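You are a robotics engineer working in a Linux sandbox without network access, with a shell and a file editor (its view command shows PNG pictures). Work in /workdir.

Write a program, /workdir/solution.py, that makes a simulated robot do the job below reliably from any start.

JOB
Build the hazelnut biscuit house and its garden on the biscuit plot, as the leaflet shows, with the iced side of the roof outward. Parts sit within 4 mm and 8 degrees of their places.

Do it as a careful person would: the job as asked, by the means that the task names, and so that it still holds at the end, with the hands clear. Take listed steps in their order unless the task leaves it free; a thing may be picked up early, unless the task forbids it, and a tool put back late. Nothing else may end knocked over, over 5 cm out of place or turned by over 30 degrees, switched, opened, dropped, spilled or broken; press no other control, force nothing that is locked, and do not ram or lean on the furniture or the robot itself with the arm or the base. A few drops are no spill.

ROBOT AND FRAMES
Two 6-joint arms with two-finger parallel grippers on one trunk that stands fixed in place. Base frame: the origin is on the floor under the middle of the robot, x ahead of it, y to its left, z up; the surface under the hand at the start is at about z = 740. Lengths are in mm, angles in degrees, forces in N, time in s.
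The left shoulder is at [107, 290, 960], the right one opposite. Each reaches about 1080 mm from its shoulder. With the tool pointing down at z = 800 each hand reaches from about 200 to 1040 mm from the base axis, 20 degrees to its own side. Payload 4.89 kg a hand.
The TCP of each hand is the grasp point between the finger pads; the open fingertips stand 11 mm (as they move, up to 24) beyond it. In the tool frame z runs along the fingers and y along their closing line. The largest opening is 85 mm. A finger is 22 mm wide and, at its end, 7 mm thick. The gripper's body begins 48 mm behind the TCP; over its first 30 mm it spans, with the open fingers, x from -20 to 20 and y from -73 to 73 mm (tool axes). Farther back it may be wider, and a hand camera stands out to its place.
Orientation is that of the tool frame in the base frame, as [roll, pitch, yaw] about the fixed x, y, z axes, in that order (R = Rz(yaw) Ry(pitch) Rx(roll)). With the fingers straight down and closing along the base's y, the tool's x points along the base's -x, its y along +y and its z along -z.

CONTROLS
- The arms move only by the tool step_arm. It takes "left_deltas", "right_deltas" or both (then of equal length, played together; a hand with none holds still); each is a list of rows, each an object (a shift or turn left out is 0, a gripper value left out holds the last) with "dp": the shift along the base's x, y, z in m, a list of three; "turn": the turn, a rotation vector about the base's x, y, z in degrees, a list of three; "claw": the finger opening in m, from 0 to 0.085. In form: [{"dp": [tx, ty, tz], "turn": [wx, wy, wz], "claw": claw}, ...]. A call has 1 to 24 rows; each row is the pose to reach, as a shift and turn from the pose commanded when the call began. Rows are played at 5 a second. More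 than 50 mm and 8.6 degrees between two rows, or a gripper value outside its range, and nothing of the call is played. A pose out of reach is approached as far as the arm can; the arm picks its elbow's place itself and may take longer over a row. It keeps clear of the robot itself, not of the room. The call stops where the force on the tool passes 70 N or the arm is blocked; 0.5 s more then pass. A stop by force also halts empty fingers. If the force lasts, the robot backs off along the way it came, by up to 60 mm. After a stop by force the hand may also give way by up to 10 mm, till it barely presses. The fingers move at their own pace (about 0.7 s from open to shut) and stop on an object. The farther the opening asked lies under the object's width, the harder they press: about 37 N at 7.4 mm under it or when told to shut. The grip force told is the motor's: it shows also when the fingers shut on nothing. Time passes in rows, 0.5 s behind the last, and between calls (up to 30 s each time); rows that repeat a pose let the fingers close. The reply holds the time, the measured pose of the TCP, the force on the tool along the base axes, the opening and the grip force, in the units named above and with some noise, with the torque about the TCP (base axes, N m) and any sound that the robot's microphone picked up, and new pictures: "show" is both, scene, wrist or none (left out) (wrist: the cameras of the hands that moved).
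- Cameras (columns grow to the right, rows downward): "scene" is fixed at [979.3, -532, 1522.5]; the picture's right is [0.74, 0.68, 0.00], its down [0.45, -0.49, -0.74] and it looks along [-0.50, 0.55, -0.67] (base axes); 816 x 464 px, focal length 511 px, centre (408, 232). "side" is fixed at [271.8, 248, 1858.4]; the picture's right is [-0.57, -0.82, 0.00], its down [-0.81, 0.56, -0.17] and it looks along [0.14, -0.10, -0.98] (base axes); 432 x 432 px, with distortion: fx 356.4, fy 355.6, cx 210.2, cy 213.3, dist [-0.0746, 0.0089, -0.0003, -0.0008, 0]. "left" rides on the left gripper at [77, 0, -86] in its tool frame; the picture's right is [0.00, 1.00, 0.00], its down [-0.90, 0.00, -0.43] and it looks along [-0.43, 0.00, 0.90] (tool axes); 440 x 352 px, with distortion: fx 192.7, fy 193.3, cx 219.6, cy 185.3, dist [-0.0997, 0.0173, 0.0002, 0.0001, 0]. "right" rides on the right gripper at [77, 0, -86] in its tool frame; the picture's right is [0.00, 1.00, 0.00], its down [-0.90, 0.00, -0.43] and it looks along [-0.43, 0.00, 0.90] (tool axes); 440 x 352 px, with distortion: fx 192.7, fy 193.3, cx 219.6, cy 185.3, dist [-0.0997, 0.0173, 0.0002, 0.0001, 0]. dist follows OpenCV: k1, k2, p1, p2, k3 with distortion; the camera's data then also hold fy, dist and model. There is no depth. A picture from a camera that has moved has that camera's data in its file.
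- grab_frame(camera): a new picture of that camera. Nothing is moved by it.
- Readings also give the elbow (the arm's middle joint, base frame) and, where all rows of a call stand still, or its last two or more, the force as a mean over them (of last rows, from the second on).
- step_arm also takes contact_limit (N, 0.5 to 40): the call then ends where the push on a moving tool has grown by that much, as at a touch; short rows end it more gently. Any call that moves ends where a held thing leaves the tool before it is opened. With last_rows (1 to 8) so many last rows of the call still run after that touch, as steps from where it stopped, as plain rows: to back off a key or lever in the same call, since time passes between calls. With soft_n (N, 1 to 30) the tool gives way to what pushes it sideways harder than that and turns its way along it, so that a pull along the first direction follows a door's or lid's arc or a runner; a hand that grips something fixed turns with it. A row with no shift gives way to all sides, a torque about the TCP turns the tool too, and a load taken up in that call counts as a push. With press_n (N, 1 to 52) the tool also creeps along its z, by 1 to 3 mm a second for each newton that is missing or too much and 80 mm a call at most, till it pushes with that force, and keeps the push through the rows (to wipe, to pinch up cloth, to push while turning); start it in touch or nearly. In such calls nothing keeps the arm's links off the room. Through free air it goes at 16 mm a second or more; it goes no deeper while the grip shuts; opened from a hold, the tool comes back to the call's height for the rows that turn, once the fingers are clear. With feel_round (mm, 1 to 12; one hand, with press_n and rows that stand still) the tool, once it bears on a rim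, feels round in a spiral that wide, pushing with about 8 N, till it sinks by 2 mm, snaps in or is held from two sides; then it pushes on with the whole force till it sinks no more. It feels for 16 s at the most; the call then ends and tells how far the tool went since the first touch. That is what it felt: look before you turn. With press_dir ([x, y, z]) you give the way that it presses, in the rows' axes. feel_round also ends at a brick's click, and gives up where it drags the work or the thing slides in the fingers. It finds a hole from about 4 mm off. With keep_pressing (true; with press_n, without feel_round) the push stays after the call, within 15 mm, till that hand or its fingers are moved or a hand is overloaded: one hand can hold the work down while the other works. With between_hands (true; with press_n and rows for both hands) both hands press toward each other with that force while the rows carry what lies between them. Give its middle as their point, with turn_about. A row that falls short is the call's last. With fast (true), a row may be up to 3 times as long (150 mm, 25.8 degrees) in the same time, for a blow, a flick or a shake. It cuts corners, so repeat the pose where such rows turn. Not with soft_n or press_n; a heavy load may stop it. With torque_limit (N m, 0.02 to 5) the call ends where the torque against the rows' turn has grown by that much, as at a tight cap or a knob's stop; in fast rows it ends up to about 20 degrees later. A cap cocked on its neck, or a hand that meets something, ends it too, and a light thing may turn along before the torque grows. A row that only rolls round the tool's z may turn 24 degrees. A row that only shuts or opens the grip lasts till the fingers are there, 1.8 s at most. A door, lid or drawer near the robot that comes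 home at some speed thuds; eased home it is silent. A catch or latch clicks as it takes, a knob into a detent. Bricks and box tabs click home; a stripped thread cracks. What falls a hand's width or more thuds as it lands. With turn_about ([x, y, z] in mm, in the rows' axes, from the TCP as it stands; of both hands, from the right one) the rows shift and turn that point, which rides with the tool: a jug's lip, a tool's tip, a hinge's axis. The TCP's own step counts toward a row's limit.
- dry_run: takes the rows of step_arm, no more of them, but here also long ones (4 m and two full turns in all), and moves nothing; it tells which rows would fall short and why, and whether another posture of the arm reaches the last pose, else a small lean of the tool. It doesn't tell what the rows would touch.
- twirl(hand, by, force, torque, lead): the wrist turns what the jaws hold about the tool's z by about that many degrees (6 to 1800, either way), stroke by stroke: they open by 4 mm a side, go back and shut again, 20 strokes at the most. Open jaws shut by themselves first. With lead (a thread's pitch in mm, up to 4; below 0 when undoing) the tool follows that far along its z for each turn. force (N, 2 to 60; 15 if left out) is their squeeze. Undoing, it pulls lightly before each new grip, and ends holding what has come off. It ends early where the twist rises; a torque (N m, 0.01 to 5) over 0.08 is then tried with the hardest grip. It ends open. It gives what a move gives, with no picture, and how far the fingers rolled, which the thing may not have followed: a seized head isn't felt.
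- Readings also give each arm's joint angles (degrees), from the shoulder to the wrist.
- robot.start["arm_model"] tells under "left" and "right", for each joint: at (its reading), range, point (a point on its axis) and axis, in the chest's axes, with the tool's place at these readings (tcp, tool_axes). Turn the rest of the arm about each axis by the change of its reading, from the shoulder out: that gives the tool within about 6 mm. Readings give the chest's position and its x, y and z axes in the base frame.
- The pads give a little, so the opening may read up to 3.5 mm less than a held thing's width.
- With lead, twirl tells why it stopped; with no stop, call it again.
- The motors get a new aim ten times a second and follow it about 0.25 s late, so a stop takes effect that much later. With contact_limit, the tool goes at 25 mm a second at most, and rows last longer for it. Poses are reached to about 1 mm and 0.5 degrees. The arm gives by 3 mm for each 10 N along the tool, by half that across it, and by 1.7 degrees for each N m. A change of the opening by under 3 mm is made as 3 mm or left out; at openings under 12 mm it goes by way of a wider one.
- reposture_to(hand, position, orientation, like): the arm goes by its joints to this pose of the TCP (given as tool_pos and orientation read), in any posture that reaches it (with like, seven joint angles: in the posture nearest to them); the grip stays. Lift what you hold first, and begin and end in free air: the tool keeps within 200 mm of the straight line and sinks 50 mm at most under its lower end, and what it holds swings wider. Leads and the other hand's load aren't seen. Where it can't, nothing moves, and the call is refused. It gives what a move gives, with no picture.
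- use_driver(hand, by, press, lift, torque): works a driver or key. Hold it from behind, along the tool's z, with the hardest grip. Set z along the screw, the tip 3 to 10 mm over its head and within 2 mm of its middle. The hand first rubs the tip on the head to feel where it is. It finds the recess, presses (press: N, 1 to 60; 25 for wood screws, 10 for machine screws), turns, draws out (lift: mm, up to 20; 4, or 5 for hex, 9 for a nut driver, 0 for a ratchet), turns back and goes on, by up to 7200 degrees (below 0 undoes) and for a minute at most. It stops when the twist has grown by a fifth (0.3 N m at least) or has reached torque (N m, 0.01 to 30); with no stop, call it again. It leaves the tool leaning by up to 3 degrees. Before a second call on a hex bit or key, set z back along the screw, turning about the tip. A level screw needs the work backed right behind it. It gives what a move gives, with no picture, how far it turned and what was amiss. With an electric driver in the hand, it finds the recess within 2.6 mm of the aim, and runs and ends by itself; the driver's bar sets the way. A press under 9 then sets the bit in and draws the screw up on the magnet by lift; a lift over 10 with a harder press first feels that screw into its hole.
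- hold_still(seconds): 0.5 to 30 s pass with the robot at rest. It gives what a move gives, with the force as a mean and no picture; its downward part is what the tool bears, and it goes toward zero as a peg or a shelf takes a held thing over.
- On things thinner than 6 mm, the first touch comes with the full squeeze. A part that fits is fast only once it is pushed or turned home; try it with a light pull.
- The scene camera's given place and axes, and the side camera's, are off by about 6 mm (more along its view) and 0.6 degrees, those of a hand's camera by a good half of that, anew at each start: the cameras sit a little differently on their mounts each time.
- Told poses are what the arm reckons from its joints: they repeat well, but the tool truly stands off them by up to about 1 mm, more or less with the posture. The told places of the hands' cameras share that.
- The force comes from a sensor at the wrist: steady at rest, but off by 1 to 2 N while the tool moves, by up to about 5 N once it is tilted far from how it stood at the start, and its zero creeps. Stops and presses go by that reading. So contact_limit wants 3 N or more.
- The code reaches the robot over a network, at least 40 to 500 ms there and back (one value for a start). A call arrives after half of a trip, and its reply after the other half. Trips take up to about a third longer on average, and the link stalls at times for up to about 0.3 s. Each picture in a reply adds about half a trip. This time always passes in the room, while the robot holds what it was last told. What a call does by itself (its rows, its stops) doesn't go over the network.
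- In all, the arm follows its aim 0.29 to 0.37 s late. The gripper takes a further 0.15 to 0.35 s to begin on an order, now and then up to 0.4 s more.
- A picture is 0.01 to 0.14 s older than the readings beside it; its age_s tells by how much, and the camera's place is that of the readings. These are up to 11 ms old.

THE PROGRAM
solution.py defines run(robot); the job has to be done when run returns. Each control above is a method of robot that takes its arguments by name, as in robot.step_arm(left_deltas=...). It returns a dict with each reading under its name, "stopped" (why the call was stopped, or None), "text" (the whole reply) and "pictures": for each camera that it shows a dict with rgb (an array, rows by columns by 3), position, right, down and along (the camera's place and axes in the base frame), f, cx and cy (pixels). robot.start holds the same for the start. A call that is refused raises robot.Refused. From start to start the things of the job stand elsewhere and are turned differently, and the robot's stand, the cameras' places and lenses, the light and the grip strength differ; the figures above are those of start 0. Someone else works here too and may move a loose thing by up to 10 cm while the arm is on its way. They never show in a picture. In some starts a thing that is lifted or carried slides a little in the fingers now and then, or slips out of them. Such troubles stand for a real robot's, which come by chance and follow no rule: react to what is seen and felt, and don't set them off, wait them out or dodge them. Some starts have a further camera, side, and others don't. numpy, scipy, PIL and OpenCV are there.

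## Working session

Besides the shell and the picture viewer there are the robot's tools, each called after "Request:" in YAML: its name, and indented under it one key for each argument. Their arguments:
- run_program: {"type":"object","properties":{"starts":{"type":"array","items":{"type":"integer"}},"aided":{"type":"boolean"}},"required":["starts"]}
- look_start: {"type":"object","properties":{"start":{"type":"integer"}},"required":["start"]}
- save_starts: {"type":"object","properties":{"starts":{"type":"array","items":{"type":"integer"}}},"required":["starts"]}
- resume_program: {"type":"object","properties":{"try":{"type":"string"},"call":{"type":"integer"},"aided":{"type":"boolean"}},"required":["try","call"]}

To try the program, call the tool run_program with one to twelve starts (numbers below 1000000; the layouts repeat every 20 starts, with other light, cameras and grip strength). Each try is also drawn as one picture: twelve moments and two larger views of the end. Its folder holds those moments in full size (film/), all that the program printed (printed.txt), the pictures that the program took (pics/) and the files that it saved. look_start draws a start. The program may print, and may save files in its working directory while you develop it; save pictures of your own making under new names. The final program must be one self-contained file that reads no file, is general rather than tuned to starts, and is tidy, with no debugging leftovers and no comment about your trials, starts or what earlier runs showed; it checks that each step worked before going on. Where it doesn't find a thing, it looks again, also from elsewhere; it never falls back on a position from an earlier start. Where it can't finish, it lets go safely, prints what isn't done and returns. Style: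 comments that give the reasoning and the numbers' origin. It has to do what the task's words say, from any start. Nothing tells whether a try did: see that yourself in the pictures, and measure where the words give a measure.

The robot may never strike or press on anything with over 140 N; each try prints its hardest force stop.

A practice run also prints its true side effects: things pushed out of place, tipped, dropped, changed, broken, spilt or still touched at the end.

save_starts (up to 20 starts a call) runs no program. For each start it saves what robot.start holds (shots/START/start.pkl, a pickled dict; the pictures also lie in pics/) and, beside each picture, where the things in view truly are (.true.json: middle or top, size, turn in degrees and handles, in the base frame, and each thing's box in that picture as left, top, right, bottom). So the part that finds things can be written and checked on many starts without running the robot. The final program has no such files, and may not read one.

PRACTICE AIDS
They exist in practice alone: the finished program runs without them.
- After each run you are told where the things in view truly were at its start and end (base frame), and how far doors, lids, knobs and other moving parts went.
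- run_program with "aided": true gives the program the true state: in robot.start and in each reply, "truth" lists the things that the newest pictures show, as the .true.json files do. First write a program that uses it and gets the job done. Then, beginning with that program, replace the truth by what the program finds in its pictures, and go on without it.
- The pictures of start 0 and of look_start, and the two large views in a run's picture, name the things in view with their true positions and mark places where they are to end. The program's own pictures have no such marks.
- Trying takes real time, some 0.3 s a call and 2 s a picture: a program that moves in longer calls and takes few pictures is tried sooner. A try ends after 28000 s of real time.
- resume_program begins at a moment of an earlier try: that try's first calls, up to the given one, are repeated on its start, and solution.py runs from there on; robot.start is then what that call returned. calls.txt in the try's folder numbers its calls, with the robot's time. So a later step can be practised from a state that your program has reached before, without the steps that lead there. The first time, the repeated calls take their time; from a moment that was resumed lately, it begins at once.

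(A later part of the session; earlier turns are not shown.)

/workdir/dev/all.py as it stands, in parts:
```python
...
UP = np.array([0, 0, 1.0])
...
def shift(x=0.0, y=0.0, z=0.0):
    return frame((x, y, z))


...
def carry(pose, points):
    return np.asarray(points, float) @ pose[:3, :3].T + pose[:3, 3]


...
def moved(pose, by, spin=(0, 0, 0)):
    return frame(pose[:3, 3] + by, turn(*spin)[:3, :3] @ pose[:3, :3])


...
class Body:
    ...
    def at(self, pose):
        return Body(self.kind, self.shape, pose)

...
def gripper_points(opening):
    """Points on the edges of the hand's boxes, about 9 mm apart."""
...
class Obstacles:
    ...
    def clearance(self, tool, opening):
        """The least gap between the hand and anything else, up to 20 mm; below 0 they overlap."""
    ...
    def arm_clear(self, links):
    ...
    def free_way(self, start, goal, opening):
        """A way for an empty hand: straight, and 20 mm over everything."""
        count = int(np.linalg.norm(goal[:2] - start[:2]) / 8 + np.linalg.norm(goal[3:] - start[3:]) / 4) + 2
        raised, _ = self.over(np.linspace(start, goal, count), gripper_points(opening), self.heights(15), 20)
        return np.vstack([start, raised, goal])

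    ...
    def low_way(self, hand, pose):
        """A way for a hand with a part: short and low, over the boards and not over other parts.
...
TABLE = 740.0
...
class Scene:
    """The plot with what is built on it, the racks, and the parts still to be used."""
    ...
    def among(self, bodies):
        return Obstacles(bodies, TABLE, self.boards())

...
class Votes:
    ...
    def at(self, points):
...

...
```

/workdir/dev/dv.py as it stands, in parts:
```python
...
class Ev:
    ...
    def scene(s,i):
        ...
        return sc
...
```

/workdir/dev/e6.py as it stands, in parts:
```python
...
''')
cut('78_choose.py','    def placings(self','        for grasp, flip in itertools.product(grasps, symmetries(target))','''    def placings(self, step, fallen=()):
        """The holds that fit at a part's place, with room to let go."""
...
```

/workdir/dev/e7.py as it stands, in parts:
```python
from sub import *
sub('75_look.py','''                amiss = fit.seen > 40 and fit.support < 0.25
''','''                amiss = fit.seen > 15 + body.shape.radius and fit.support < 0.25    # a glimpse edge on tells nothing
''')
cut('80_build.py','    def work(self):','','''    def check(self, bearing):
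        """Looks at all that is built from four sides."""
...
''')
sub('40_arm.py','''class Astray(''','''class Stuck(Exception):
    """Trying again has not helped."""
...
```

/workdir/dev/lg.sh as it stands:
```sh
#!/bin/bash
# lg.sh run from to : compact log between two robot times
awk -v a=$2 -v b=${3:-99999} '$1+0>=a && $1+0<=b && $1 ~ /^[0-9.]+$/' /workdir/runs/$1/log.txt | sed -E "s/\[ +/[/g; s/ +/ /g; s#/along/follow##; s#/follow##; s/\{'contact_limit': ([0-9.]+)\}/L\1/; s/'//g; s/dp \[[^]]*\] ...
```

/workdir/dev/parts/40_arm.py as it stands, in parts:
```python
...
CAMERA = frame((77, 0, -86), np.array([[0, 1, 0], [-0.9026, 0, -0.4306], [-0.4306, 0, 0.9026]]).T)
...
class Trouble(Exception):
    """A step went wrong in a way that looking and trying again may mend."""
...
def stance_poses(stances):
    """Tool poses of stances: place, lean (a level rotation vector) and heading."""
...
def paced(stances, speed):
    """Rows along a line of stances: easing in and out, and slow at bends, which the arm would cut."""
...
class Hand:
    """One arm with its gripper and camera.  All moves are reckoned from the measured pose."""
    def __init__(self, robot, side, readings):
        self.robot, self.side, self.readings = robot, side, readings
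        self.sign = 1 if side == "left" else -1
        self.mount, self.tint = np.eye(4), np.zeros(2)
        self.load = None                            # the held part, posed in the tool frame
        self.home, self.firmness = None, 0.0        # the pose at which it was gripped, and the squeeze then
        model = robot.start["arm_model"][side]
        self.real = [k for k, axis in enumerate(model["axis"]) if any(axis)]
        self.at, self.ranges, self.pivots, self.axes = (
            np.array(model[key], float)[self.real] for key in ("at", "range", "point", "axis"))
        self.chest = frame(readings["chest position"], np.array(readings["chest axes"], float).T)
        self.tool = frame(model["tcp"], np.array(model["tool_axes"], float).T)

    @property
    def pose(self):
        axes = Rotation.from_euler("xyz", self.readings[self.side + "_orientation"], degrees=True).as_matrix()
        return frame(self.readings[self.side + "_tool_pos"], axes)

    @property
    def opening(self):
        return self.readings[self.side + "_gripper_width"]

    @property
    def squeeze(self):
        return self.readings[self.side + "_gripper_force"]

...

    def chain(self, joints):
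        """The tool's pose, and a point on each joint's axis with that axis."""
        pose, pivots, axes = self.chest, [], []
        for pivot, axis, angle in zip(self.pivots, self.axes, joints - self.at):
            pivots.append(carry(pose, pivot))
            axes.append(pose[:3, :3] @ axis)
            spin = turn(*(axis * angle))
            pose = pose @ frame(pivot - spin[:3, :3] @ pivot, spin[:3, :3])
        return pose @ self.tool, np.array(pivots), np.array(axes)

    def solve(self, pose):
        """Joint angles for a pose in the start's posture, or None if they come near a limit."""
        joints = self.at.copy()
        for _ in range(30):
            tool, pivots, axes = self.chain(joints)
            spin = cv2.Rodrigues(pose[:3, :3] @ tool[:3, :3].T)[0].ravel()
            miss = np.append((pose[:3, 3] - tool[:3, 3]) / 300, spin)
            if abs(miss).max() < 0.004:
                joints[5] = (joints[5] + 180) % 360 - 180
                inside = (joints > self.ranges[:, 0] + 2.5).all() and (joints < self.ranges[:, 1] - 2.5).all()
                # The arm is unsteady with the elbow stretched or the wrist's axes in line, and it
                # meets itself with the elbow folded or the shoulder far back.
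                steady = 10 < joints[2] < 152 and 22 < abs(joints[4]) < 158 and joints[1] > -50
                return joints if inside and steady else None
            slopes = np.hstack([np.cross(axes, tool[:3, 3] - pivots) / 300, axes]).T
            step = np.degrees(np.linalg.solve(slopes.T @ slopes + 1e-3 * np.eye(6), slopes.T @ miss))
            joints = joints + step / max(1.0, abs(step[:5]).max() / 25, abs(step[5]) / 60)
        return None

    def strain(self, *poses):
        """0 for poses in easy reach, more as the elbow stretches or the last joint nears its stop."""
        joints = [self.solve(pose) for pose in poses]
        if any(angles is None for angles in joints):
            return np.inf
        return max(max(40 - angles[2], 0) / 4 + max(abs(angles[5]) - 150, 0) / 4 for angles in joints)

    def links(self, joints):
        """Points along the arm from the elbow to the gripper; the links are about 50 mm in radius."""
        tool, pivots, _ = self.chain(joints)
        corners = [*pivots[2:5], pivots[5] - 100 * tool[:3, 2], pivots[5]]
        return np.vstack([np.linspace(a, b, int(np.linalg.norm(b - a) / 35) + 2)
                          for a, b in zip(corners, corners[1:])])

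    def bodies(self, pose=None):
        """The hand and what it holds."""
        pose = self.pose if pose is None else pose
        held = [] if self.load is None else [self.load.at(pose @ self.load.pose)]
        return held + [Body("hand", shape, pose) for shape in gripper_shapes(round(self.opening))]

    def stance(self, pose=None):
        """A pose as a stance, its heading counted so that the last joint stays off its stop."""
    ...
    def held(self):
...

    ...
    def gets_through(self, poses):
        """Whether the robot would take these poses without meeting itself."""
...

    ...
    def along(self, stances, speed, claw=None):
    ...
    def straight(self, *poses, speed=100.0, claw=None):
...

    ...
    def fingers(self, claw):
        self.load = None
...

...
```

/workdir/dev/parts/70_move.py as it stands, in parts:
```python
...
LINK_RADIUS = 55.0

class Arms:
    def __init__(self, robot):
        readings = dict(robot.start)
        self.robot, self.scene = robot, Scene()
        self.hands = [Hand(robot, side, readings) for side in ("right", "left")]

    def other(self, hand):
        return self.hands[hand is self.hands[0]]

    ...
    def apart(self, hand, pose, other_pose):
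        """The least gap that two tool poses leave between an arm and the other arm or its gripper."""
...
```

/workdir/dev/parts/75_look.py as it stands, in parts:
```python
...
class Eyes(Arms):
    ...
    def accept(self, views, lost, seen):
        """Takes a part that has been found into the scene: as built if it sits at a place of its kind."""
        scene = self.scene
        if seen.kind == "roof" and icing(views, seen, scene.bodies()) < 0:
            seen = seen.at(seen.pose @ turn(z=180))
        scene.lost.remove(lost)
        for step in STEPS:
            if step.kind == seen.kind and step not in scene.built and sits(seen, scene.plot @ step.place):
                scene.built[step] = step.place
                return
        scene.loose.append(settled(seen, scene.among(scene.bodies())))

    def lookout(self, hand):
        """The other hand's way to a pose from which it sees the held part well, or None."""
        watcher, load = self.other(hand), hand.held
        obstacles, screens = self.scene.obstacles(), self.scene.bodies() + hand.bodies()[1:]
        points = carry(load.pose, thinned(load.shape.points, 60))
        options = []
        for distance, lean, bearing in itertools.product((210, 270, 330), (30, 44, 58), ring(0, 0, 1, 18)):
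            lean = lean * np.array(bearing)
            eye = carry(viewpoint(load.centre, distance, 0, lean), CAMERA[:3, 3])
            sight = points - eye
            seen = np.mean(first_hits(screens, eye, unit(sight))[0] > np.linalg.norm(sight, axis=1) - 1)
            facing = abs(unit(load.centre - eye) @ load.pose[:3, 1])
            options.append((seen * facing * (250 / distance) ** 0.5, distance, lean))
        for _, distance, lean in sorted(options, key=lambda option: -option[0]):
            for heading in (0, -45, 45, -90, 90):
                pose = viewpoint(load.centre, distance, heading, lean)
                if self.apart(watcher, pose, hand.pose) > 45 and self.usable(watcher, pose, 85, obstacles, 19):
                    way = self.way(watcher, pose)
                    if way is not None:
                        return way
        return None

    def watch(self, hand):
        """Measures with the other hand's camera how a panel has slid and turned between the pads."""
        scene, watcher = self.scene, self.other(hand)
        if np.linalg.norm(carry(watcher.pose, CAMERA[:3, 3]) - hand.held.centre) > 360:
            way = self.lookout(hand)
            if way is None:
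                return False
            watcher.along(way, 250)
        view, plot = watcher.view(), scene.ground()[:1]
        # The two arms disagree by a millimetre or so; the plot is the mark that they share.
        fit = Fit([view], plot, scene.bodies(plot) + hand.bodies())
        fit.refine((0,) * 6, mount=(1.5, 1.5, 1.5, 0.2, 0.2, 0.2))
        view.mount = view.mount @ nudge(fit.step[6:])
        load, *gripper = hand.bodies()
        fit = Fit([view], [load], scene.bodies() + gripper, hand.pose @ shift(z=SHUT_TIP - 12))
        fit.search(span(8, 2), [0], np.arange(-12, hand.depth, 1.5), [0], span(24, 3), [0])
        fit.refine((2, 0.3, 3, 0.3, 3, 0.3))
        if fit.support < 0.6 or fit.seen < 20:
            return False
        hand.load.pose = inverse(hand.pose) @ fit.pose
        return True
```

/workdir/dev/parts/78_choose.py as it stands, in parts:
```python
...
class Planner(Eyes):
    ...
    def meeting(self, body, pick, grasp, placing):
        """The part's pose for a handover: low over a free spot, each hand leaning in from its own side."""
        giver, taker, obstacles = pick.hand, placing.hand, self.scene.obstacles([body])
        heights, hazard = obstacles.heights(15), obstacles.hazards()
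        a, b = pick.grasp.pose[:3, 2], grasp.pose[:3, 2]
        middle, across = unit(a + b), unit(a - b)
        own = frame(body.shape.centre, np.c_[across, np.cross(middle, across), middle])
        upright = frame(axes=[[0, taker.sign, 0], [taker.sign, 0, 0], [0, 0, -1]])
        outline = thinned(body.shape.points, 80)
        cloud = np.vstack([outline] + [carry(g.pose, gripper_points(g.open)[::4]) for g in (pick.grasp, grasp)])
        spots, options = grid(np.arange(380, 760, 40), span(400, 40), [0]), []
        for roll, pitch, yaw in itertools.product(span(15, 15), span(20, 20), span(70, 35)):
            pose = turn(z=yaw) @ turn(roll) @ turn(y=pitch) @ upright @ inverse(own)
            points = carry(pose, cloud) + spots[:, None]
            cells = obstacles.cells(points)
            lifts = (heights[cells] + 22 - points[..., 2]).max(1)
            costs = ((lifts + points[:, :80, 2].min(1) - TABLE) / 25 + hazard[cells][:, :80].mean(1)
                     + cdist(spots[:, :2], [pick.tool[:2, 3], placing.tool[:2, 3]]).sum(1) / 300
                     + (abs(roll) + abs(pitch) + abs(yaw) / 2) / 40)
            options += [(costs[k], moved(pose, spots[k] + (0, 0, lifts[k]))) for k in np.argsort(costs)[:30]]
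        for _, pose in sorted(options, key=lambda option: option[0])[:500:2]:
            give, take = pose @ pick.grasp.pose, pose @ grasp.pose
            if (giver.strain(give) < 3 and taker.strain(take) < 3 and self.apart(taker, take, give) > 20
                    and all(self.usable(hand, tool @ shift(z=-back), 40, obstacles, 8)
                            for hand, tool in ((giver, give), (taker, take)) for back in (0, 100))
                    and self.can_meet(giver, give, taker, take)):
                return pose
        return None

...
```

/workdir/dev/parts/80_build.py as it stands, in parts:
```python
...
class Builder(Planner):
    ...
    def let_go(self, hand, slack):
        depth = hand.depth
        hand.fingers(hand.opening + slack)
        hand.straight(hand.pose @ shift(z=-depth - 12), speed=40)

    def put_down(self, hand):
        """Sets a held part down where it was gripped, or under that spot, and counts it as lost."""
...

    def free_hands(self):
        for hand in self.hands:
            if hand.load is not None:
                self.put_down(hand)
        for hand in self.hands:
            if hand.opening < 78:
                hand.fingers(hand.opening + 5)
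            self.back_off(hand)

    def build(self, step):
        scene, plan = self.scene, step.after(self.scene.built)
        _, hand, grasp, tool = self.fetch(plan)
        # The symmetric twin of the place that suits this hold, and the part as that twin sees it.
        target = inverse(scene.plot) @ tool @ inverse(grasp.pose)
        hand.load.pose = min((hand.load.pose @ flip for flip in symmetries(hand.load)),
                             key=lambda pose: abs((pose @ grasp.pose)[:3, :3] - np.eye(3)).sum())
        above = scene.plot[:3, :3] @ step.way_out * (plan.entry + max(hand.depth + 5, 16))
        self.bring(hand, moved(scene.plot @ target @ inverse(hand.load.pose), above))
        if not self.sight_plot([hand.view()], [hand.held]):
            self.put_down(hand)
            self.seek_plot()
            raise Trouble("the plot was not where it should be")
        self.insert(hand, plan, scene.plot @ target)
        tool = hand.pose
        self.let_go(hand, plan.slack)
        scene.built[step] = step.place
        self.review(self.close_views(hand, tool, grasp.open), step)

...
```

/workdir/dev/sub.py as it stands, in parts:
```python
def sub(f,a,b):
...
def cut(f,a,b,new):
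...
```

```bash
cd /workdir/dev; cat sub.py; cat > e1.py <<'EOF'
from sub import *
cut('40_arm.py','    def solve(self, pose):','    def strain(self, *poses):','''    def reach(self, pose):
        """Joint angles for a pose in the start's posture, or None."""
        joints = self.at.copy()
        for _ in range(30):
            tool, pivots, axes = self.chain(joints)
            spin = cv2.Rodrigues(pose[:3, :3] @ tool[:3, :3].T)[0].ravel()
            miss = np.append((pose[:3, 3] - tool[:3, 3]) / 300, spin)
            if abs(miss).max() < 0.004:
                joints[5] = (joints[5] + 180) % 360 - 180
                return joints
            slopes = np.hstack([np.cross(axes, tool[:3, 3] - pivots) / 300, axes]).T
            step = np.degrees(np.linalg.solve(slopes.T @ slopes + 1e-3 * np.eye(6), slopes.T @ miss))
            joints = joints + step / max(1.0, abs(step[:5]).max() / 25, abs(step[5]) / 60)
        return None

    def solve(self, pose):
        """Those joint angles, unless they come near a limit.

        The arm is unsteady with the elbow stretched or the wrist's axes in line, and it meets
        itself with the elbow folded or the shoulder far back.
        """
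        joints = self.reach(pose)
        if joints is None or (joints < self.ranges[:, 0] + 2.5).any() or (joints > self.ranges[:, 1] - 2.5).any():
            return None
        return joints if 10 < joints[2] < 152 and 22 < abs(joints[4]) < 158 and joints[1] > -50 else None

''')
cut('40_arm.py','    def links(self, joints):','    def bodies(self, pose=None):','''    def figure(self, joints):
        """Points along the arm from the elbow to the gripper, and points on the gripper."""
        tool, pivots, _ = self.chain(joints)
        corners = [*pivots[2:5], pivots[5] - 100 * tool[:3, 2], pivots[5]]
        links = [np.linspace(a, b, int(np.linalg.norm(b - a) / 35) + 2) for a, b in zip(corners, corners[1:])]
        return np.vstack(links), carry(tool, gripper_points(40)[::5])

''')
sub('40_arm.py','''np.array(model["tool_axes"], float).T)
''','''np.array(model["tool_axes"], float).T)
        self.rest = stance_poses([350, 430 * self.sign, TABLE + 360, 0, 0, 0])[0]
        self.resting = self.figure(self.reach(self.rest))
''')
sub('40_arm.py','''    def chain(self, joints):''','''    @property
    def parked(self):
        return np.linalg.norm((self.pose - self.rest)[:3, 3]) < 20

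    def chain(self, joints):''')
cut('70_move.py','class Arms:','class Arms:','''def apart(figure, other_figure):
    """The least gap between two arms, or between an arm and the other's gripper."""
    (links, gripper), (other_links, other_gripper) = figure, other_figure
    return min(cdist(links, other_links).min() - LINK_RADIUS, cdist(links, other_gripper).min(),
               cdist(other_links, gripper).min()) - LINK_RADIUS


''') if False else None
s=open('parts/70_move.py').read()
i=s.index('class Arms:')
s=s[:i]+'''def apart(figure, other_figure):
    """The least gap between two arms, or between an arm and the other's gripper."""
    (links, gripper), (other_links, other_gripper) = figure, other_figure
    return min(cdist(links, other_links).min() - LINK_RADIUS, cdist(links, other_gripper).min(),
               cdist(other_links, gripper).min()) - LINK_RADIUS


class Arms:
    """As a rule one arm works while the other is parked; where both are out, every way is checked against the other."""

    def __init__(self, robot):
        readings = dict(robot.start)
        self.robot, self.scene = robot, Scene()
        self.hands = [Hand(robot, side, readings) for side in ("right", "left")]

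    def other(self, hand):
        return self.hands[hand is self.hands[0]]

    def elbow_room(self, hand, pose):
        """How far an arm at a pose would be from the other one as that stands now."""
        joints, other = hand.reach(pose), self.other(hand)
        return -np.inf if joints is None else apart(hand.figure(joints), other.figure(other.joints))

    def way(self, hand, pose, claw=None, room=25.0):
        """A way for an empty hand over all that stands on the table and round the other arm, or None."""
        other, opening, obstacles = self.other(hand), max(hand.opening, claw or 0), self.scene.obstacles()
        start, goal = hand.stance(), hand.stance(pose)
        if other.parked:
            return obstacles.free_way(start, goal, opening)
        near = self.scene.among(other.bodies())
        least = min(8.0, near.clearance(hand.pose, opening) - 1)
        room = min(room, self.elbow_room(hand, hand.pose) - 3, self.elbow_room(hand, pose) - 3)
        closer = min(start, goal, key=lambda stance: np.linalg.norm(stance[:3] - other.pose[:3, 3]))
        back, home = -stance_poses(closer)[0, :3, 2], np.array([0, 150 * hand.sign, 50])
        for detour in (0 * UP, 100 * back, 120 * UP, home, 200 * back, home + (-120, 0, 50), home + (120, 0, 50)):
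            via = closer + np.append(detour, (0, 0, 0))
            way = np.vstack([obstacles.free_way(start, via, opening), obstacles.free_way(via, goal, opening)])
            poses = paced(way, 100)
            if (hand.solve(stance_poses(via)[0]) is not None
                    and all(near.clearance(pose, opening) >= least for pose in poses)
                    and all(self.elbow_room(hand, pose) >= room for pose in poses) and hand.gets_through(poses)):
                return way
        return None

    def travel(self, hand, pose, claw=None):
        way = self.way(hand, pose, claw)
        if way is None:
            raise Trouble("one arm is in the other's way")
        hand.along(way, 200, claw)

    def park(self, hand):
        """Takes an empty hand away to its own side; if the other one bars the way, that goes first."""
        other = self.other(hand)
        if hand.load is None and not hand.parked:
            if other.load is None and not other.parked and self.way(hand, hand.rest, 85) is None:
                self.travel(other, other.rest, 85)
            self.travel(hand, hand.rest, 85)

    def bring(self, hand, pose):
        self.park(self.other(hand))
        hand.along(self.scene.obstacles().low_way(hand, pose), 120)

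    def back_off(self, hand):
        """Draws an empty hand back along its fingers and up, away from whatever lies about them."""
        back, room = hand.pose @ shift(z=-45), min(25.0, self.elbow_room(hand, hand.pose))
        poses = [pose for pose in (back, moved(back, 40 * UP))
                 if hand.solve(pose) is not None and self.elbow_room(hand, pose) >= room]
        if hand.pose[2, 3] < TABLE + 220 and poses and hand.gets_through(poses):
            hand.straight(*poses, speed=60)

    def usable(self, hand, pose, opening, obstacles, gap):
        joints = hand.solve(pose)
        if joints is None or obstacles.clearance(pose, opening) < gap:
            return False
        figure = hand.figure(joints)
        return obstacles.arm_clear(figure[0]) and apart(figure, self.other(hand).resting) > 25
'''
open('parts/70_move.py','w').write(s)
sub('75_look.py','''                if self.apart(watcher, pose, hand.pose) > 45 and self.usable(watcher, pose, 85, obstacles, 19):
                    way = self.way(watcher, pose)
''','''                if self.usable(watcher, pose, 85, obstacles, 19) and self.elbow_room(watcher, pose) > 60:
                    way = self.way(watcher, pose, room=45)
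''')
sub('75_look.py','''        if np.linalg.norm(carry(watcher.pose, CAMERA[:3, 3]) - hand.held.centre) > 360:
''','''        if watcher.parked:
''')
sub('78_choose.py','''            if (giver.strain(give) < 3 and taker.strain(take) < 3 and self.apart(taker, take, give) > 20
''','''            if (giver.strain(give) < 3 and taker.strain(take) < 3
                    and apart(giver.figure(giver.solve(give)), taker.figure(taker.solve(take))) > 20
''')
sub('80_build.py','''        hand.fingers(hand.opening + slack)
        hand.straight''','''        hand.fingers(hand.opening + slack)
        self.park(self.other(hand))                 # it may have been watching from close by
        hand.straight''')
cut('80_build.py','    def free_hands(self):','    def build(self, step):','''    def free_hands(self):
        """After a trouble: takes the empty hands out of the way, the higher one first, and sets down what is held."""
        for hand in sorted(self.hands, key=lambda hand: (hand.load is not None, -hand.pose[2, 3])):
            if hand.load is not None:
                self.put_down(hand)
            if hand.opening < 78:
                hand.fingers(hand.opening + 5)
            self.back_off(hand)
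            if not self.other(hand).parked:
                self.park(hand)

''')
sub('80_build.py','''        self.let_go(hand, plan.slack)
        scene.built[step] = step.place
''','''        scene.built[step] = step.place
        self.let_go(hand, plan.slack)
''')
EOF
python3 e1.py; grep -n "\.links(\|self.apart" parts/*.py *.py; ./mk.sh dev; cat rs.py; cat dv.py
```

```text
def sub(f,a,b):
    f='/workdir/dev/parts/'+f
    s=open(f).read(); assert a in s,(f,a); open(f,'w').write(s.replace(a,b,1))
def cut(f,a,b,new):
    f='/workdir/dev/parts/'+f
    s=open(f).read(); i=s.index(a); j=s.index(b,i) if b else len(s); open(f,'w').write(s[:i]+new+s[j:])
all.py:1574:                and obstacles.arm_clear(hand.links(joints)))
all.py:1581:        links = hand.links(joints[0]), self.other(hand).links(joints[1])
all.py:1808:                if self.apart(watcher, pose, hand.pose) > 45 and self.usable(watcher, pose, 85, obstacles, 19):
all.py:2000:            if (giver.strain(give) < 3 and taker.strain(take) < 3 and self.apart(taker, take, give) > 20
e1.py:135:sub('75_look.py','''                if self.apart(watcher, pose, hand.pose) > 45 and self.usable(watcher, pose, 85, obstacles, 19):
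e1.py:143:sub('78_choose.py','''            if (giver.strain(give) < 3 and taker.strain(take) < 3 and self.apart(taker, take, give) > 20
why.py:16:                j=h.solve(T); r.append('reach' if j is None else 'ok' if ob.arm_clear(h.links(j)) else 'arm')
2415 ../solution.py
# rs.py case [n steps] : builds a program that goes on from a recorded picture
import sys,base64,zlib,os
from dv import *
r,i=sys.argv[1].split(':'); i=int(i); r=r.replace('s','_start'); E=retint(Ev(r)); e=E.ev[i]; n=int(sys.argv[2]) if len(sys.argv)>2 else 1
blob=base64.b85encode(zlib.compress(pickle.dumps(dict(state=e['state'],step=e['step'],readings=e['readings'],model=E.start['arm_model'])))).decode()
open('ex_resume.py','w').write('''import base64,zlib
SAVED=pickle.loads(zlib.decompress(base64.b85decode(%r)))
_init=Arms.__init__
def init(b,robot):
    robot.start={**SAVED['readings'],**robot.start,'arm_model':SAVED['model']}; _init(b,robot)
Arms.__init__=init
def survey(b):
    st=SAVED['state']; sc=b.scene; sc.plot=st['plot']; sc.racks=list(st['racks'])
    sc.built={[x for x in STEPS if x.name==k][0]:v for k,v in st['built'].items()}
    sc.packed=[[part(*x) for x in p] for p in st['packed']]; sc.loose=[Body(x[0],SHAPES[x[0].replace('junk ','')],x[1]) for x in st['loose']]; sc.lost=[part(*x) for x in st['lost']][:1]
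    for h,m,t,l in zip(b.hands,st['mounts'],st['tints'],st['loads']): h.mount=m; h.tint=t; h.load=l and part(*l); h.home=h.pose
    k=[x.name for x in STEPS].index(SAVED['step']); STEPS[:]=[x for j,x in enumerate(STEPS) if x in sc.built or k<=j<k+%d]; STATE['step']=SAVED['step']
Eyes.survey=survey
'''%(blob,n))
os.system('./mk.sh dev ex_resume.py'); print(r,'call',e['call'])
import sys,glob,pickle,json,time
import numpy as np, cv2
np.set_printoptions(precision=2,suppress=True,linewidth=170)
_src=''.join(open(f).read() for f in sorted(glob.glob('/workdir/dev/parts/*.py')))
exec(compile(_src,'/workdir/dev/all.py','exec'))
open('/workdir/dev/all.py','w').write(_src)
sys.path.insert(0,'/workdir/dev')
from mont import mont
def L(f): return pickle.load(open(f if f.startswith('/') else '/workdir/runs/'+f+'.pkl','rb'))
def toolpose(r,h): return frame(r[h+'_tool_pos'],Rotation.from_euler('xyz',r[h+'_orientation'],degrees=True).as_matrix())
def oldview(f,mounts=None):
    p=L(f); r=p['reading']
    h=min(('left','right'),key=lambda h:np.linalg.norm(carry(toolpose(r,h),[77,0,-86])-p['position']))
    v=View(p,np.eye(4) if mounts is None else mounts[h],[(toolpose(r,h),r[h+'_gripper_width'])]); v.hand=h; v.reading=r; v.truth=p.get('truth')
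    return v
def canvas(v,sc=3,mask=False):
    im=np.clip(v.rgb,0,255).astype(np.uint8)[:,:,::-1].copy()
    if mask: im[v.clear<.5,0]=140
    return cv2.resize(im,None,fx=sc,fy=sc,interpolation=cv2.INTER_CUBIC)
def dots(im,uv,sc=3,col=(255,0,0),r=1):
    for u in uv:
        if abs(u).max()<2000: cv2.circle(im,tuple(int(x) for x in np.round(((u+.5)*sc-.5)*16)),r*16,col,-1,cv2.LINE_AA,4)
def wire(im,v,b,others=(),sc=3,col=(255,0,0)):
    P=carry(b.pose,b.shape.points); o=v.pose[:3,3]; d=P-o; n=np.linalg.norm(d,axis=1)
    dep,_=first_hits([b]+[x for x in others if x is not b],o,d/n[:,None])
    dots(im,v.project(P[dep>n-2]),sc,col)
def rect(v,T,ur,vr,S=5,g=10):
    a,b=np.meshgrid(np.arange(ur[0],ur[1],1/S),np.arange(vr[1],vr[0],-1/S))
    m=v.project(carry(T,np.stack([a,b,0*a],-1))).astype(np.float32)
    im=cv2.remap(np.clip(v.rgb,0,255).astype(np.uint8)[:,:,::-1],m,None,cv2.INTER_LANCZOS4)
    if g:
        ov=im.copy()
        for x in range(int(np.ceil(ur[0]/g))*g,ur[1],g): cv2.line(ov,(int((x-ur[0])*S),0),(int((x-ur[0])*S),im.shape[0]),(255,0,0),1)
        for y in range(int(np.ceil(vr[0]/g))*g,vr[1],g): cv2.line(ov,(0,int((vr[1]-y)*S)),(im.shape[1],int((vr[1]-y)*S)),(255,0,0),1)
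        im=cv2.addWeighted(im,.7,ov,.3,0)
        for x in range(int(np.ceil(ur[0]/(2*g)))*2*g,ur[1],2*g): cv2.putText(im,str(x),(int((x-ur[0])*S)+2,12),0,.4,(0,0,255))
        for y in range(int(np.ceil(vr[0]/(2*g)))*2*g,vr[1],2*g): cv2.putText(im,str(y),(2,int((vr[1]-y)*S)-2),0,.4,(0,0,255))
    return im
def truthframes(truth):
    g=lambda n:sorted([np.array(t['centre']) for t in truth if t['name']==n],key=lambda c:c[0])
    w=g('biscuit wall')[0];gw=g('window gable')[0]
    ya=np.degrees(np.arctan2(gw[1]-w[1],gw[0]-w[0])); ca=(w+gw)/2
    cr=g('fir tree crown'); po=g('gate post')
    cc=(cr[0]+cr[1])/2
    d=cc-po[0]; yb=np.degrees(np.arctan2(d[1],d[0])-np.arctan2(-80,255))
    pl=[t for t in truth if t['name']=='biscuit plot'][0]
    return shift(*pl['centre'][:2],760)@turn(z=pl['yaw']),shift(ca[0],ca[1],748)@turn(z=ya),shift(cc[0],cc[1],748)@turn(z=yb)@shift(-127.5)
def truthof(s): return json.load(open(glob.glob(f'/workdir/shots/{s%20}/pics/*scene.true.json')[0]))['things']
def rackparts(A,B):
    S=lambda x,y,z: shift(x,y,z)@turn(z=-90)
    a=[('wall',S(-127.5,0,9)),('wall',S(-76.5,0,9)),('roof',S(-25.5,0,48.5)),('roof',S(25.5,0,48.5)),('doorway gable',S(76.5,0,0)),('window gable',S(127.5,0,0)),('chimney',S(97,-102,9))]
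    b=[('roll',shift(-127.5,-32,16)@turn(90)),('door',S(-76.5,-35,9)),('post',S(-127.5,80,9)),('post',S(-76.5,80,9))]+[(k,S(x,y,z)) for k,x,z in (('fence',-25.5,9),('fence',25.5,9),('foot',76.5,9),('crown',127.5,0)) for y in (-50,50)]
    return [part(k,A@T) for k,T in a],[part(k,B@T) for k,T in b]
def pixrays(v,step=1):
    H,W=v.rgb.shape[:2]; uv=grid(np.arange(0,H,step),np.arange(0,W,step))[:,::-1]
    K=np.array([[v.focal[0],0,v.middle[0]],[0,v.focal[1],v.middle[1]],[0,0,1]])
    n=cv2.undistortPointsIter(np.ascontiguousarray(uv).reshape(-1,1,2),K,v.distortion,None,None,(3,30,1e-9)).reshape(-1,2)
    return unit(np.c_[n,np.ones(len(n))])@v.pose[:3,:3].T,(len(range(0,H,step)),len(range(0,W,step)))
class Ev:
    """recorded pictures of a run with the builder's state"""
    def __init__(s,run):
        d=pickle.load(open(glob.glob(f'/workdir/runs/{run}/events.pkl')[0],'rb')); s.ev=d['events']; s.start=d['start']
    def view(s,i,mount=None):
        e=s.ev[i]; p=dict(e['picture']); p['rgb']=cv2.imdecode(np.frombuffer(p['rgb'],np.uint8),1); h=e['cam']; r=e['readings']
        if h not in('left','right'): return View(p)
        k=int(h=='left')
        v=View(p,e['state']['mounts'][k] if mount is None else mount,[(toolpose(r,h),r[h+'_gripper_width'])],e['state']['tints'][k]); v.tool=toolpose(r,h); v.hand=h
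        ld=e['state']['loads'][k]; v.load=ld and part(ld[0],v.tool@ld[1]); v.truth=e['truth']; v.e=e
        return v
    def scene(s,i):
        st=s.ev[i]['state']; sc=Scene(); sc.plot=st['plot']; sc.racks=list(st['racks'])
        sc.built={[x for x in STEPS if x.name==k][0]:v for k,v in st['built'].items()}
        sc.packed=[[part(*x) for x in p] for p in st['packed']]; sc.loose=[Body(x[0],SHAPES[x[0].replace('junk ','')],x[1]) for x in st['loose']]; sc.lost=[part(*x) for x in st.get('lost',[])]
        return sc
    def draw(s,i,sc=2,wires=True,mask=False):
        v=s.view(i); im=canvas(v,sc,mask); bs=s.scene(i).bodies()+([v.load] if getattr(v,'load',None) else [])
        if wires:
            for b in bs:
                if b.kind not in('rack','board'): wire(im,v,b,bs,sc,(255,0,0))
        cv2.putText(im,f"{i} {s.ev[i]['step']} {s.ev[i]['by'][-3:-1]}",(5,18),0,.55,(0,0,255),2)
        return im
def sheet(ims,cols,name):
    h=max(i.shape[0] for i in ims); w=max(i.shape[1] for i in ims); rows=(len(ims)+cols-1)//cols
    out=np.zeros((rows*h,cols*w,3),np.uint8)
    for k,i in enumerate(ims): out[k//cols*h:k//cols*h+i.shape[0],k%cols*w:k%cols*w+i.shape[1]]=i
    cv2.imwrite(f'/workdir/v/{name}.png',out)
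def put(h,pose,w):
    j=np.zeros(7); j[h.real]=h.solve(pose)
    h.readings.update({h.side+'_tool_pos':pose[:3,3],h.side+'_orientation':Rotation.from_matrix(pose[:3,:3]).as_euler('xyz',degrees=True),h.side+'_gripper_width':w,h.side+'_joint angles':j})
class Fake:
    def __init__(s,start): s.start=start
    def dry_run(s,**k): return {'text':'ok'}
    class Refused(Exception): pass
def builder(E,i):
    b=Builder(Fake(E.start)); b.scene=E.scene(i); b.hands[0].readings.update(E.ev[i]['readings']); st=E.ev[i]['state']
    for h,m,t,l in zip(b.hands,st['mounts'],st['tints'],st['loads']): h.mount=m; h.tint=t; h.load=l and part(*l)
    return b
def crops(views,body,known,sc=3,half=None,wires=True):
    ims=[]
    for v in views:
        im=canvas(v,sc)
        if wires:
            for p in pieces([body]): wire(im,v,p,known,sc)
        h=half or int(sc*(body.shape.radius+12)*v.focal[0]/np.linalg.norm(body.centre-v.pose[:3,3]))
        c=((v.project(body.centre)+.5)*sc); 
        ims.append(cv2.resize(cv2.getRectSubPix(im,(2*h,2*h),(float(c[0]),float(c[1]))),(250,250),interpolation=cv2.INTER_AREA))
    return ims
_EV={}
def case(a):
    """builder at the moment after a find; the found part is loose"""
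    r,i=a.split(':'); i=int(i); r=r.replace('s','_start')
    if r not in _EV: _EV.clear(); _EV[r]=retint(Ev(r))
    E=_EV[r]; b=builder(E,min(i+1,len(E.ev)-1)); sc=b.scene
    body=([x for x in sc.lost+sc.loose if 'junk' not in x.kind] or sc.loose)[-1]
    if body in sc.lost: sc.lost.remove(body); sc.loose.append(body)
    body.kind=body.kind.replace('junk ','')
    for h in b.hands: put(h,stance_poses([350, 430 * h.sign, TABLE + 360, 0, 0, 0])[0],85); h.load=None
    step=[s for s in STEPS if s.name==E.ev[i]['step']][0]
    return E,b,body,step.after(sc.built)
def retint(E):
    """sets the tints in an older recording"""
    if np.any(E.ev[-1]['state']['tints']): return E
    T=[]
    for h in ('right','left'):
        js=[j for j,e in enumerate(E.ev[:20]) if 'calibrate' in e['by'] and e['cam']==h]
        T.append(colour_cast([E.view(j) for j in js],E.scene(min(20,len(E.ev)-1)).bodies()))
    for e in E.ev: e['state']['tints']=T
    return E
```

```bash
cd /workdir/dev; sed -i 's/h.links(j)/h.figure(j)[0]/' why.py; cat why.py cs.py fg.py; python3 cs.py 027s9:27 027s9:171 027s4:158; python3 why.py 027s9:27; W=170 ./lg.sh 027_start9 130 260 | grep -v picture | tail -32
```

```text
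from dv import *
for a in sys.argv[1:]:
    E,b,body,step=case(a); sc=b.scene; ob=sc.obstacles([body]); C=collections.Counter()
    for given,flip in itertools.product(rescue_grasps(body.kind),symmetries(body)):
        g=given.turned(flip); T=body.pose@g.pose
        if T[2,2]>-.45: continue
        key=(round(g.width),round(g.approach[0],1))
        cs=[ob.clearance(T,g.width)]+[ob.clearance(g.backed(T,by),g.open) for by in (0,4,18,35)]
        if min(cs)<.3:
            k=int(np.argmin(cs)); TT,w=(T,g.width) if k==0 else (g.backed(T,(0,4,18,35)[k-1]),g.open)
            who=min(ob.bodies,key=lambda x:Obstacles([x],-1e4,ob.boards+(1e3,0,0)).clearance(TT,w)); c=Obstacles([who],-1e4,ob.boards+(1e3,0,0)).clearance(TT,w)
            C[key+((who.kind if c<.3 else 'table/leaflet'),round(min(cs)))]+=1
        else:
            r=[]
            for h in b.hands:
                j=h.solve(T); r.append('reach' if j is None else 'ok' if ob.arm_clear(h.figure(j)[0]) else 'arm')
            C[key+tuple(r)]+=1
    print(a,body.kind,body.centre.round(),ob.far,ob.boards[:,1].max())
    D=collections.defaultdict(list)
    for k,v in C.items(): D[k[:2]].append('%s/%s:%d'%(k[2],k[3],v))
    for k in D: print('   ',k,' '.join(D[k]))
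# cs.py case... : offline plan for found parts
from dv import *
CASES='s11:33 s11:79 s11:105 s11:174 s11:210 s11:325 s11:404 s12:53 s12:155 s12:410 s12:443 s12:492 s12:577 s12:687 s13:27 s13:66 s13:284 s13:317 s13:336 s13:402 s2:51 s2:65 s2:187 s2:211 s2:268 s2:300 s2:780 s4:240 s4:296 s4:312 s4:437 s5:27 s5:199 s5:340 s5:395 s6:58 s6:106 s6:241 s6:260 s6:445 s9:63 s9:171 s9:218'.split()
A=sys.argv[1:]
if A in(['0'],['1']): A=['022'+c for c in CASES[int(A[0])::2]]
for a in A:
    E,b,body,step=case(a); t=time.time()
    pl=b.placings(step,[body]); r='direct' if b.direct([body],pl) else None; n=''
    if not r:
        picks=b.rescues(body); n=len(picks); c=b.relay(body,picks,pl)
        if c: g=c[0].grasp; r='relay w%.0f/%.0f/%.1f'%(g.width,g.open-g.width,g.approach[0])
        else:
            c=b.clearing(body,picks,pl); r='clear w%.0f to %s'%(c[0].grasp.width,(c[1]-c[0].tool)[:3,3].round()) if c else None
            if not r:
                c=b.sliding(body,pl); r='slide %s z%.1f'%(c[2][:2].round(),c[1][2,2]) if c else 'NONE'
    print(a[3:],body.kind,'z%.0f y%.1f'%(body.centre[2],abs(body.pose[2,1])),len(pl),n,r,'%.0fs'%(time.time()-t),flush=True)
# fg.py run i... : pictures with the found part
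from dv import *
E=retint(Ev(sys.argv[1])); ims=[]
for i in map(int,sys.argv[2:]):
    v=E.view(i); im=canvas(v,1); cv2.putText(im,str(i),(3,14),0,.5,(0,0,255),1); ims.append(im[:270,30:410])
sheet(ims,3,'a')
s9:27 wall z762 y1.0 648 8 relay w65/14/0.5 10s
s9:171 wall z763 y1.0 648 0 slide [20.  3.] z-1.0 80s
s4:158 wall z762 y1.0 8 0 slide [-12. -16.] z-1.0 32s
027s9:27 wall [ 462. -169.  762.] 676.6673658013815 344.5489776040115
    (74, np.float64(0.0)) plot/-3:12 plot/-5:12 plot/-2:4 plot/-4:4
    (74, np.float64(0.5)) plot/-2:10 plot/-5:6 plot/-4:10 plot/-1:2 plot/-3:4
    (74, np.float64(-0.5)) plot/-2:10 plot/-4:10 plot/-5:6 plot/-1:2 plot/-3:4
    (65, np.float64(0.0)) plot/0:4 plot/-3:8 plot/-4:4
    (65, np.float64(0.5)) ok/ok:2 plot/-2:2 plot/0:2 plot/-3:4 plot/-4:4 plot/-1:2
    (65, np.float64(-0.5)) plot/0:2 plot/-3:4 ok/ok:2 plot/-2:2 plot/-1:2 plot/-4:4
 134.8 #69 r along/follow 15 -> [467.1 -229.1 836.6] [144.8 -3. 131. ] F [0.3 0.5 0.3] w 84.8 0.1 
 138.6 ===== left wall
 138.6 #71 r along/follow 14 -> [350. -429.8 1099.5] [-179.8 0.1 -180. ] F [0.3 -0.2 0.4] w 84.8 0.0 
 161.4 NOTE relay None
 161.4 #80 r along/follow 13 -> [472.1 -149. 818.3] [179.9 -0.1 179.9] F [-0.2 0. 0.5] w 0.0 25.7 
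 205.4 #81 r feel/follow 16 L3 -> [472.2 -149.1 790.8] [179.9 -0.1 179.9] F [0.4 -0.2 0.8] w 0.0 26.0 TOUCH 13
 208.6 #82 r slide/follow 5 {press_n: 4, press_dir: [0, 0, -1]} -> [464.3 -167.1 790.9] [179.8 0. 179.9] F [0.7 0.9 4. ] w 0.0 21.7 
 210.3 #83 r along/follow 4 -> [463.6 -167.7 819.5] [179.9 0. 179.9] F [0.2 -0.1 0.6] w 0.0 25.3 
 211.7 !!!!! TROUBLE no hold fits on the wall as it lay
 211.7 NOTE Left wall: no hold fits on the wall as it lay.
 211.7 #84 r fingers/follow 2 -> [463.6 -167.8 819.5] [179.9 0. 179.9] F [0.5 0.2 0.2] w 6.0 0.0 
 213.0 #85 r along/follow 9 -> [463.9 -167.8 904.6] [179.9 0. 179.9] F [0.5 0.1 0.2] w 6.0 0.1 
 215.5 #86 r along/follow 4 -> [504.6 -169. 941.7] [179.9 -0.1 -179.8] F [0.1 -0.4 0.1] w 84.8 0.2 
 217.1 #88 r along/follow 7 -> [503.8 -260.4 917.9] [150.1 0.4 179.8] F [0.9 0.2 -0.2] w 84.8 0.1 
 219.3 #90 r along/follow 8 -> [588.6 -169.2 895.7] [-179.8 -30. -180. ] F [0.3 -0.7 0.2] w 84.8 0.1 
 221.7 #92 r along/follow 8 -> [504.4 -77.5 918.2] [-150. -0.1 179.8] F [-0.5 -0.4 0.4] w 84.8 0.0 
 224.1 #94 r along/follow 8 -> [406.8 -169.9 937.6] [-179.8 30.1 -179.9] F [-0.2 0. 0.7] w 84.8 0.1 
 226.5 #96 r along/follow 7 -> [519.7 -161.5 856.3] [179.8 -0.1 179.9] F [0. -0.7 0. ] w 84.8 0.0 
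 234.1 #98 r along/follow 7 -> [552.8 -194.5 816.8] [153.5 -23.8 -174.1] F [1.1 -0.5 0.1] w 84.8 0.0 
 236.3 #100 r along/follow 9 -> [551.6 -129.4 817.9] [-153.4 -23.8 174.1] F [-0.3 -0.8 0.4] w 84.8 0.0 
 238.9 #102 r along/follow 9 -> [476.6 -119. 861. ] [-153.6 23.9 -174.5] F [-0.5 -0.3 0.5] w 84.8 0.1 
 241.5 #104 r along/follow 9 -> [476.5 -204.3 860.4] [153.7 24.2 174.7] F [0.5 0.2 0.3] w 84.8 0.1 
 244.1 ===== left wall
 244.1 #106 r along/follow 12 -> [350.2 -430.8 1099.9] [179.8 0.1 180. ] F [0.6 -0.2 0.4] w 84.8 0.1 
```

```bash
cd /workdir/dev; cat parts/60_scene.py; grep -n "def settled" -A32 parts/65_search.py; grep -n "NOTE found" ../runs/027_start9/log.txt | head -30 | cut -c1-150
```

```text
# ----------------------------------------------------------------------------- the table as it is believed to be

TABLE = 740.0
RACK_FLOOR = TABLE + 8
PLOT_TOP = TABLE + 20                       # board and biscuit are 10 mm each


class Scene:
    """The plot with what is built on it, the racks, and the parts still to be used."""

    def __init__(self):
        self.plot = None
        self.built = {}                     # step: the part's pose in the plot's frame
        self.racks = [None] * len(RACKS)
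        self.packed = [[part(kind, pose) for kind, pose in parts] for parts, _ in RACKS]   # in the racks' frames
        self.loose = []                     # parts that are in no rack and in no place
        self.lost = []                      # parts to be searched for, as they were last believed to be

    def ground(self):
        return [Body("plot", BISCUIT, self.plot), Body("board", BOARD, self.plot)]

    def house(self):
        return [part(step.kind, self.plot @ pose) for step, pose in self.built.items()]

    def stock(self, index):
        return [body.at(self.racks[index] @ body.pose) for body in self.packed[index]]

    def wood(self, index):
        return [Body("rack", shape, self.racks[index]) for shape in RACKS[index][1]]

    def spares(self):
        found = [index for index, pose in enumerate(self.racks) if pose is not None]
        return [body for index in found for body in self.stock(index)] + self.loose

    def bodies(self, without=()):
        found = [index for index, pose in enumerate(self.racks) if pose is not None]
        bodies = self.spares() + [body for index in found for body in self.wood(index)]
        if self.plot is not None:
            bodies += self.ground() + self.house()
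        return [a for a in bodies if not any(a.shape is b.shape and np.allclose(a.pose, b.pose) for b in without)]

    def obstacles(self, without=()):
        return self.among(self.bodies(without) + self.lost)     # a lost part may still stand where it was

    def among(self, bodies):
        return Obstacles(bodies, TABLE, self.boards())

    def rack_of(self, body):
        """The index of the rack that holds a spare part and its entry there, or (None, None)."""
        for index, pose in enumerate(self.racks):
            for entry in self.packed[index] if pose is not None else []:
                if entry.kind == body.kind and np.allclose(pose @ entry.pose, body.pose):
                    return index, entry
        return None, None

    def take(self, body):
        index, entry = self.rack_of(body)
        if entry is not None:
            self.packed[index].remove(entry)
        elif body in self.loose:
            self.loose.remove(body)

    def mislay(self, body):
        self.take(body)
        self.lost.append(body)

    def haunts(self, kind):
        """Where a part that slips easily ends: in or on a place of its kind, or back in its rack."""
        poses = [self.plot @ shift(*step.way_out * out) @ step.place
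                 for step in STEPS if step.kind == kind and step not in self.built for out in {0, step.entry}]
        poses += [rack @ pose for rack, (parts, _) in zip(self.racks, RACKS) for name, pose in parts if name == kind]
        return [part(kind, pose) for pose in poses]

    def boards(self):
        """The corners of the plot and the racks."""
        boards = self.ground()[1:] + [self.wood(index)[0] for index in range(len(RACKS))]
        return np.vstack([carry(b.pose, np.c_[b.shape.loops[0], np.zeros(4)]) for b in boards])


def colour_cast(views, bodies):
    """How far a camera's red and blue are off, by the racks' wood, which on average is (0.045, -0.015)."""
    wood = np.array([body.kind == "rack" for body in bodies] + [False])
    hues = np.concatenate([np.stack(view.hues()[:2], -1)[::2, ::2][
        wood[list(view.trace(bodies))[1]] & (view.clear[::2, ::2] > 0)] for view in views])
    return np.median(hues, 0) - (0.045, -0.015) if len(hues) > 500 else np.zeros(2)


def icing(views, roof, others):
    """Above 0 if a roof panel's +y face is the iced one, below 0 if not, 0 if neither face is seen.

    The wavy lines cover a fifth to a third of the iced face; the other has only a few specks.
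    """
    evidence = 0.0
    for side in (1, -1):
        flat = grid(span(60, 1.5), span(42, 1.5))
        flat = flat[SHAPES["roof"].outline_distance(flat) < -4]
        points = carry(roof.pose, np.c_[flat[:, 0], np.full(len(flat), 3.6 * side), flat[:, 1]])
        light = []
        for view in views:
            sight = points - view.pose[:3, 3]
            depth, pixels = np.linalg.norm(sight, axis=1), view.project(points)
            seen = (unit(sight) @ roof.pose[:3, 1] * side < -0.25) & (lookup(view.clear, pixels) > 0.9)
            for lift in (0, 5):             # with a margin, lest a neighbour's edge count as icing
                rays = unit(sight - (0, 0, lift))
                seen &= first_hits(others, view.pose[:3, 3], rays)[0] > depth
            light.append(lookup(view.hues()[2], pixels[seen]))
        light = np.concatenate(light)
        if len(light) > 500:
            evidence += side * np.clip(np.mean(light > np.percentile(light, 25) + 0.5) - 0.1, -0.1, 0.15)
    return evidence
158:def settled(body, obstacles):
159-    """A fallen part let down onto what lies under it: the boards' heights are known better than seen."""
160-    if body.kind in ("post", "roll"):               # of its many poses, the one with y upmost
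161-        up = body.pose[2, :3]
162-        body = body.at(body.pose @ turn(z=np.degrees(np.arctan2(-up[0], up[1]))))
163-    points = carry(body.pose, np.vstack([body.shape.points, body.shape.core]))
164-    need = obstacles.heights(0)[obstacles.cells(points)] - points[:, 2]
165-    arms, need = (points - body.centre)[abs(need) < 6], need[abs(need) < 6]
166-    if not len(need):
167-        return body
168-    tilts = grid(span(4, 0.25), span(4, 0.25))
169-    rise = (need - np.radians(tilts) @ np.array([arms[:, 1], -arms[:, 0]])).max(1)
170-    best = np.argmin(rise + 0.1 * np.linalg.norm(tilts, axis=1))
171-    if abs(rise[best]) > 3.5 or np.ptp(points[:, 2]) > 45:
172-        return body
173-    return body.at(shift(z=rise[best]) @ turned_about_centre(body, (*tilts[best], 0)).pose)
174-
112:  138.6 NOTE found wall [ 470. -151.  763.] up [-0. -1.  0.] err [-0.1  0.2 -0.2] pictures to 27
174:  244.1 NOTE found wall [ 466. -162.  763.] up [-0. -1.  0.] err [-0.7  0.8 -0.4] pictures to 37
236:  353.1 NOTE found wall [ 456. -166.  763.] up [-0. -1.  0.] err [-0.9  0.1 -0.1] pictures to 47
298:  462.2 NOTE found wall [ 455. -165.  763.] up [ 0. -1.  0.] err [-0.6  0.2 -0.1] pictures to 57
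360:  577.3 NOTE found wall [ 455. -165.  763.] up [-0. -1. -0.] err [-0.6  0.7 -0.1] pictures to 67
422:  680.7 NOTE found wall [ 447. -157.  763.] up [-0. -1.  0.] err [-0.7  0.4  0. ] pictures to 77
484:  779.3 NOTE found wall [ 444. -154.  763.] up [-0. -1. -0.] err [-0.2  0.9 -0.1] pictures to 87
553:  853.2 NOTE found wall [ 393. -293.  758.] up [-0.17 -0.97  0.18] err [-0.9  0.1  1. ] pictures to 98
682: 1015.9 NOTE found wall [ 514. -107.  790.] up [0.05 0.3  0.95] err [-0.3  0.4 -0.1] pictures to 121
872: 1198.2 NOTE found wall [ 512. -108.  789.] up [ 0.01 -0.31  0.95] err [-0.4  0.8  0.3] pictures to 159
937: 1276.5 NOTE found wall [511. -81. 763.] up [ 0.  1. -0.] err [-0.8  0.5 -0.1] pictures to 171
997: 1381.9 NOTE found wall [503. -57. 763.] up [-0.  1.  0.] err [-0.3  0.6 -0.1] pictures to 181
1057: 1492.0 NOTE found wall [505. -56. 763.] up [-0.  1. -0.] err [-0.4  0.2 -0.2] pictures to 191
1117: 1588.2 NOTE found wall [506. -48. 763.] up [-0.  1. -0.] err [-0.6  0.5 -0.2] pictures to 201
```

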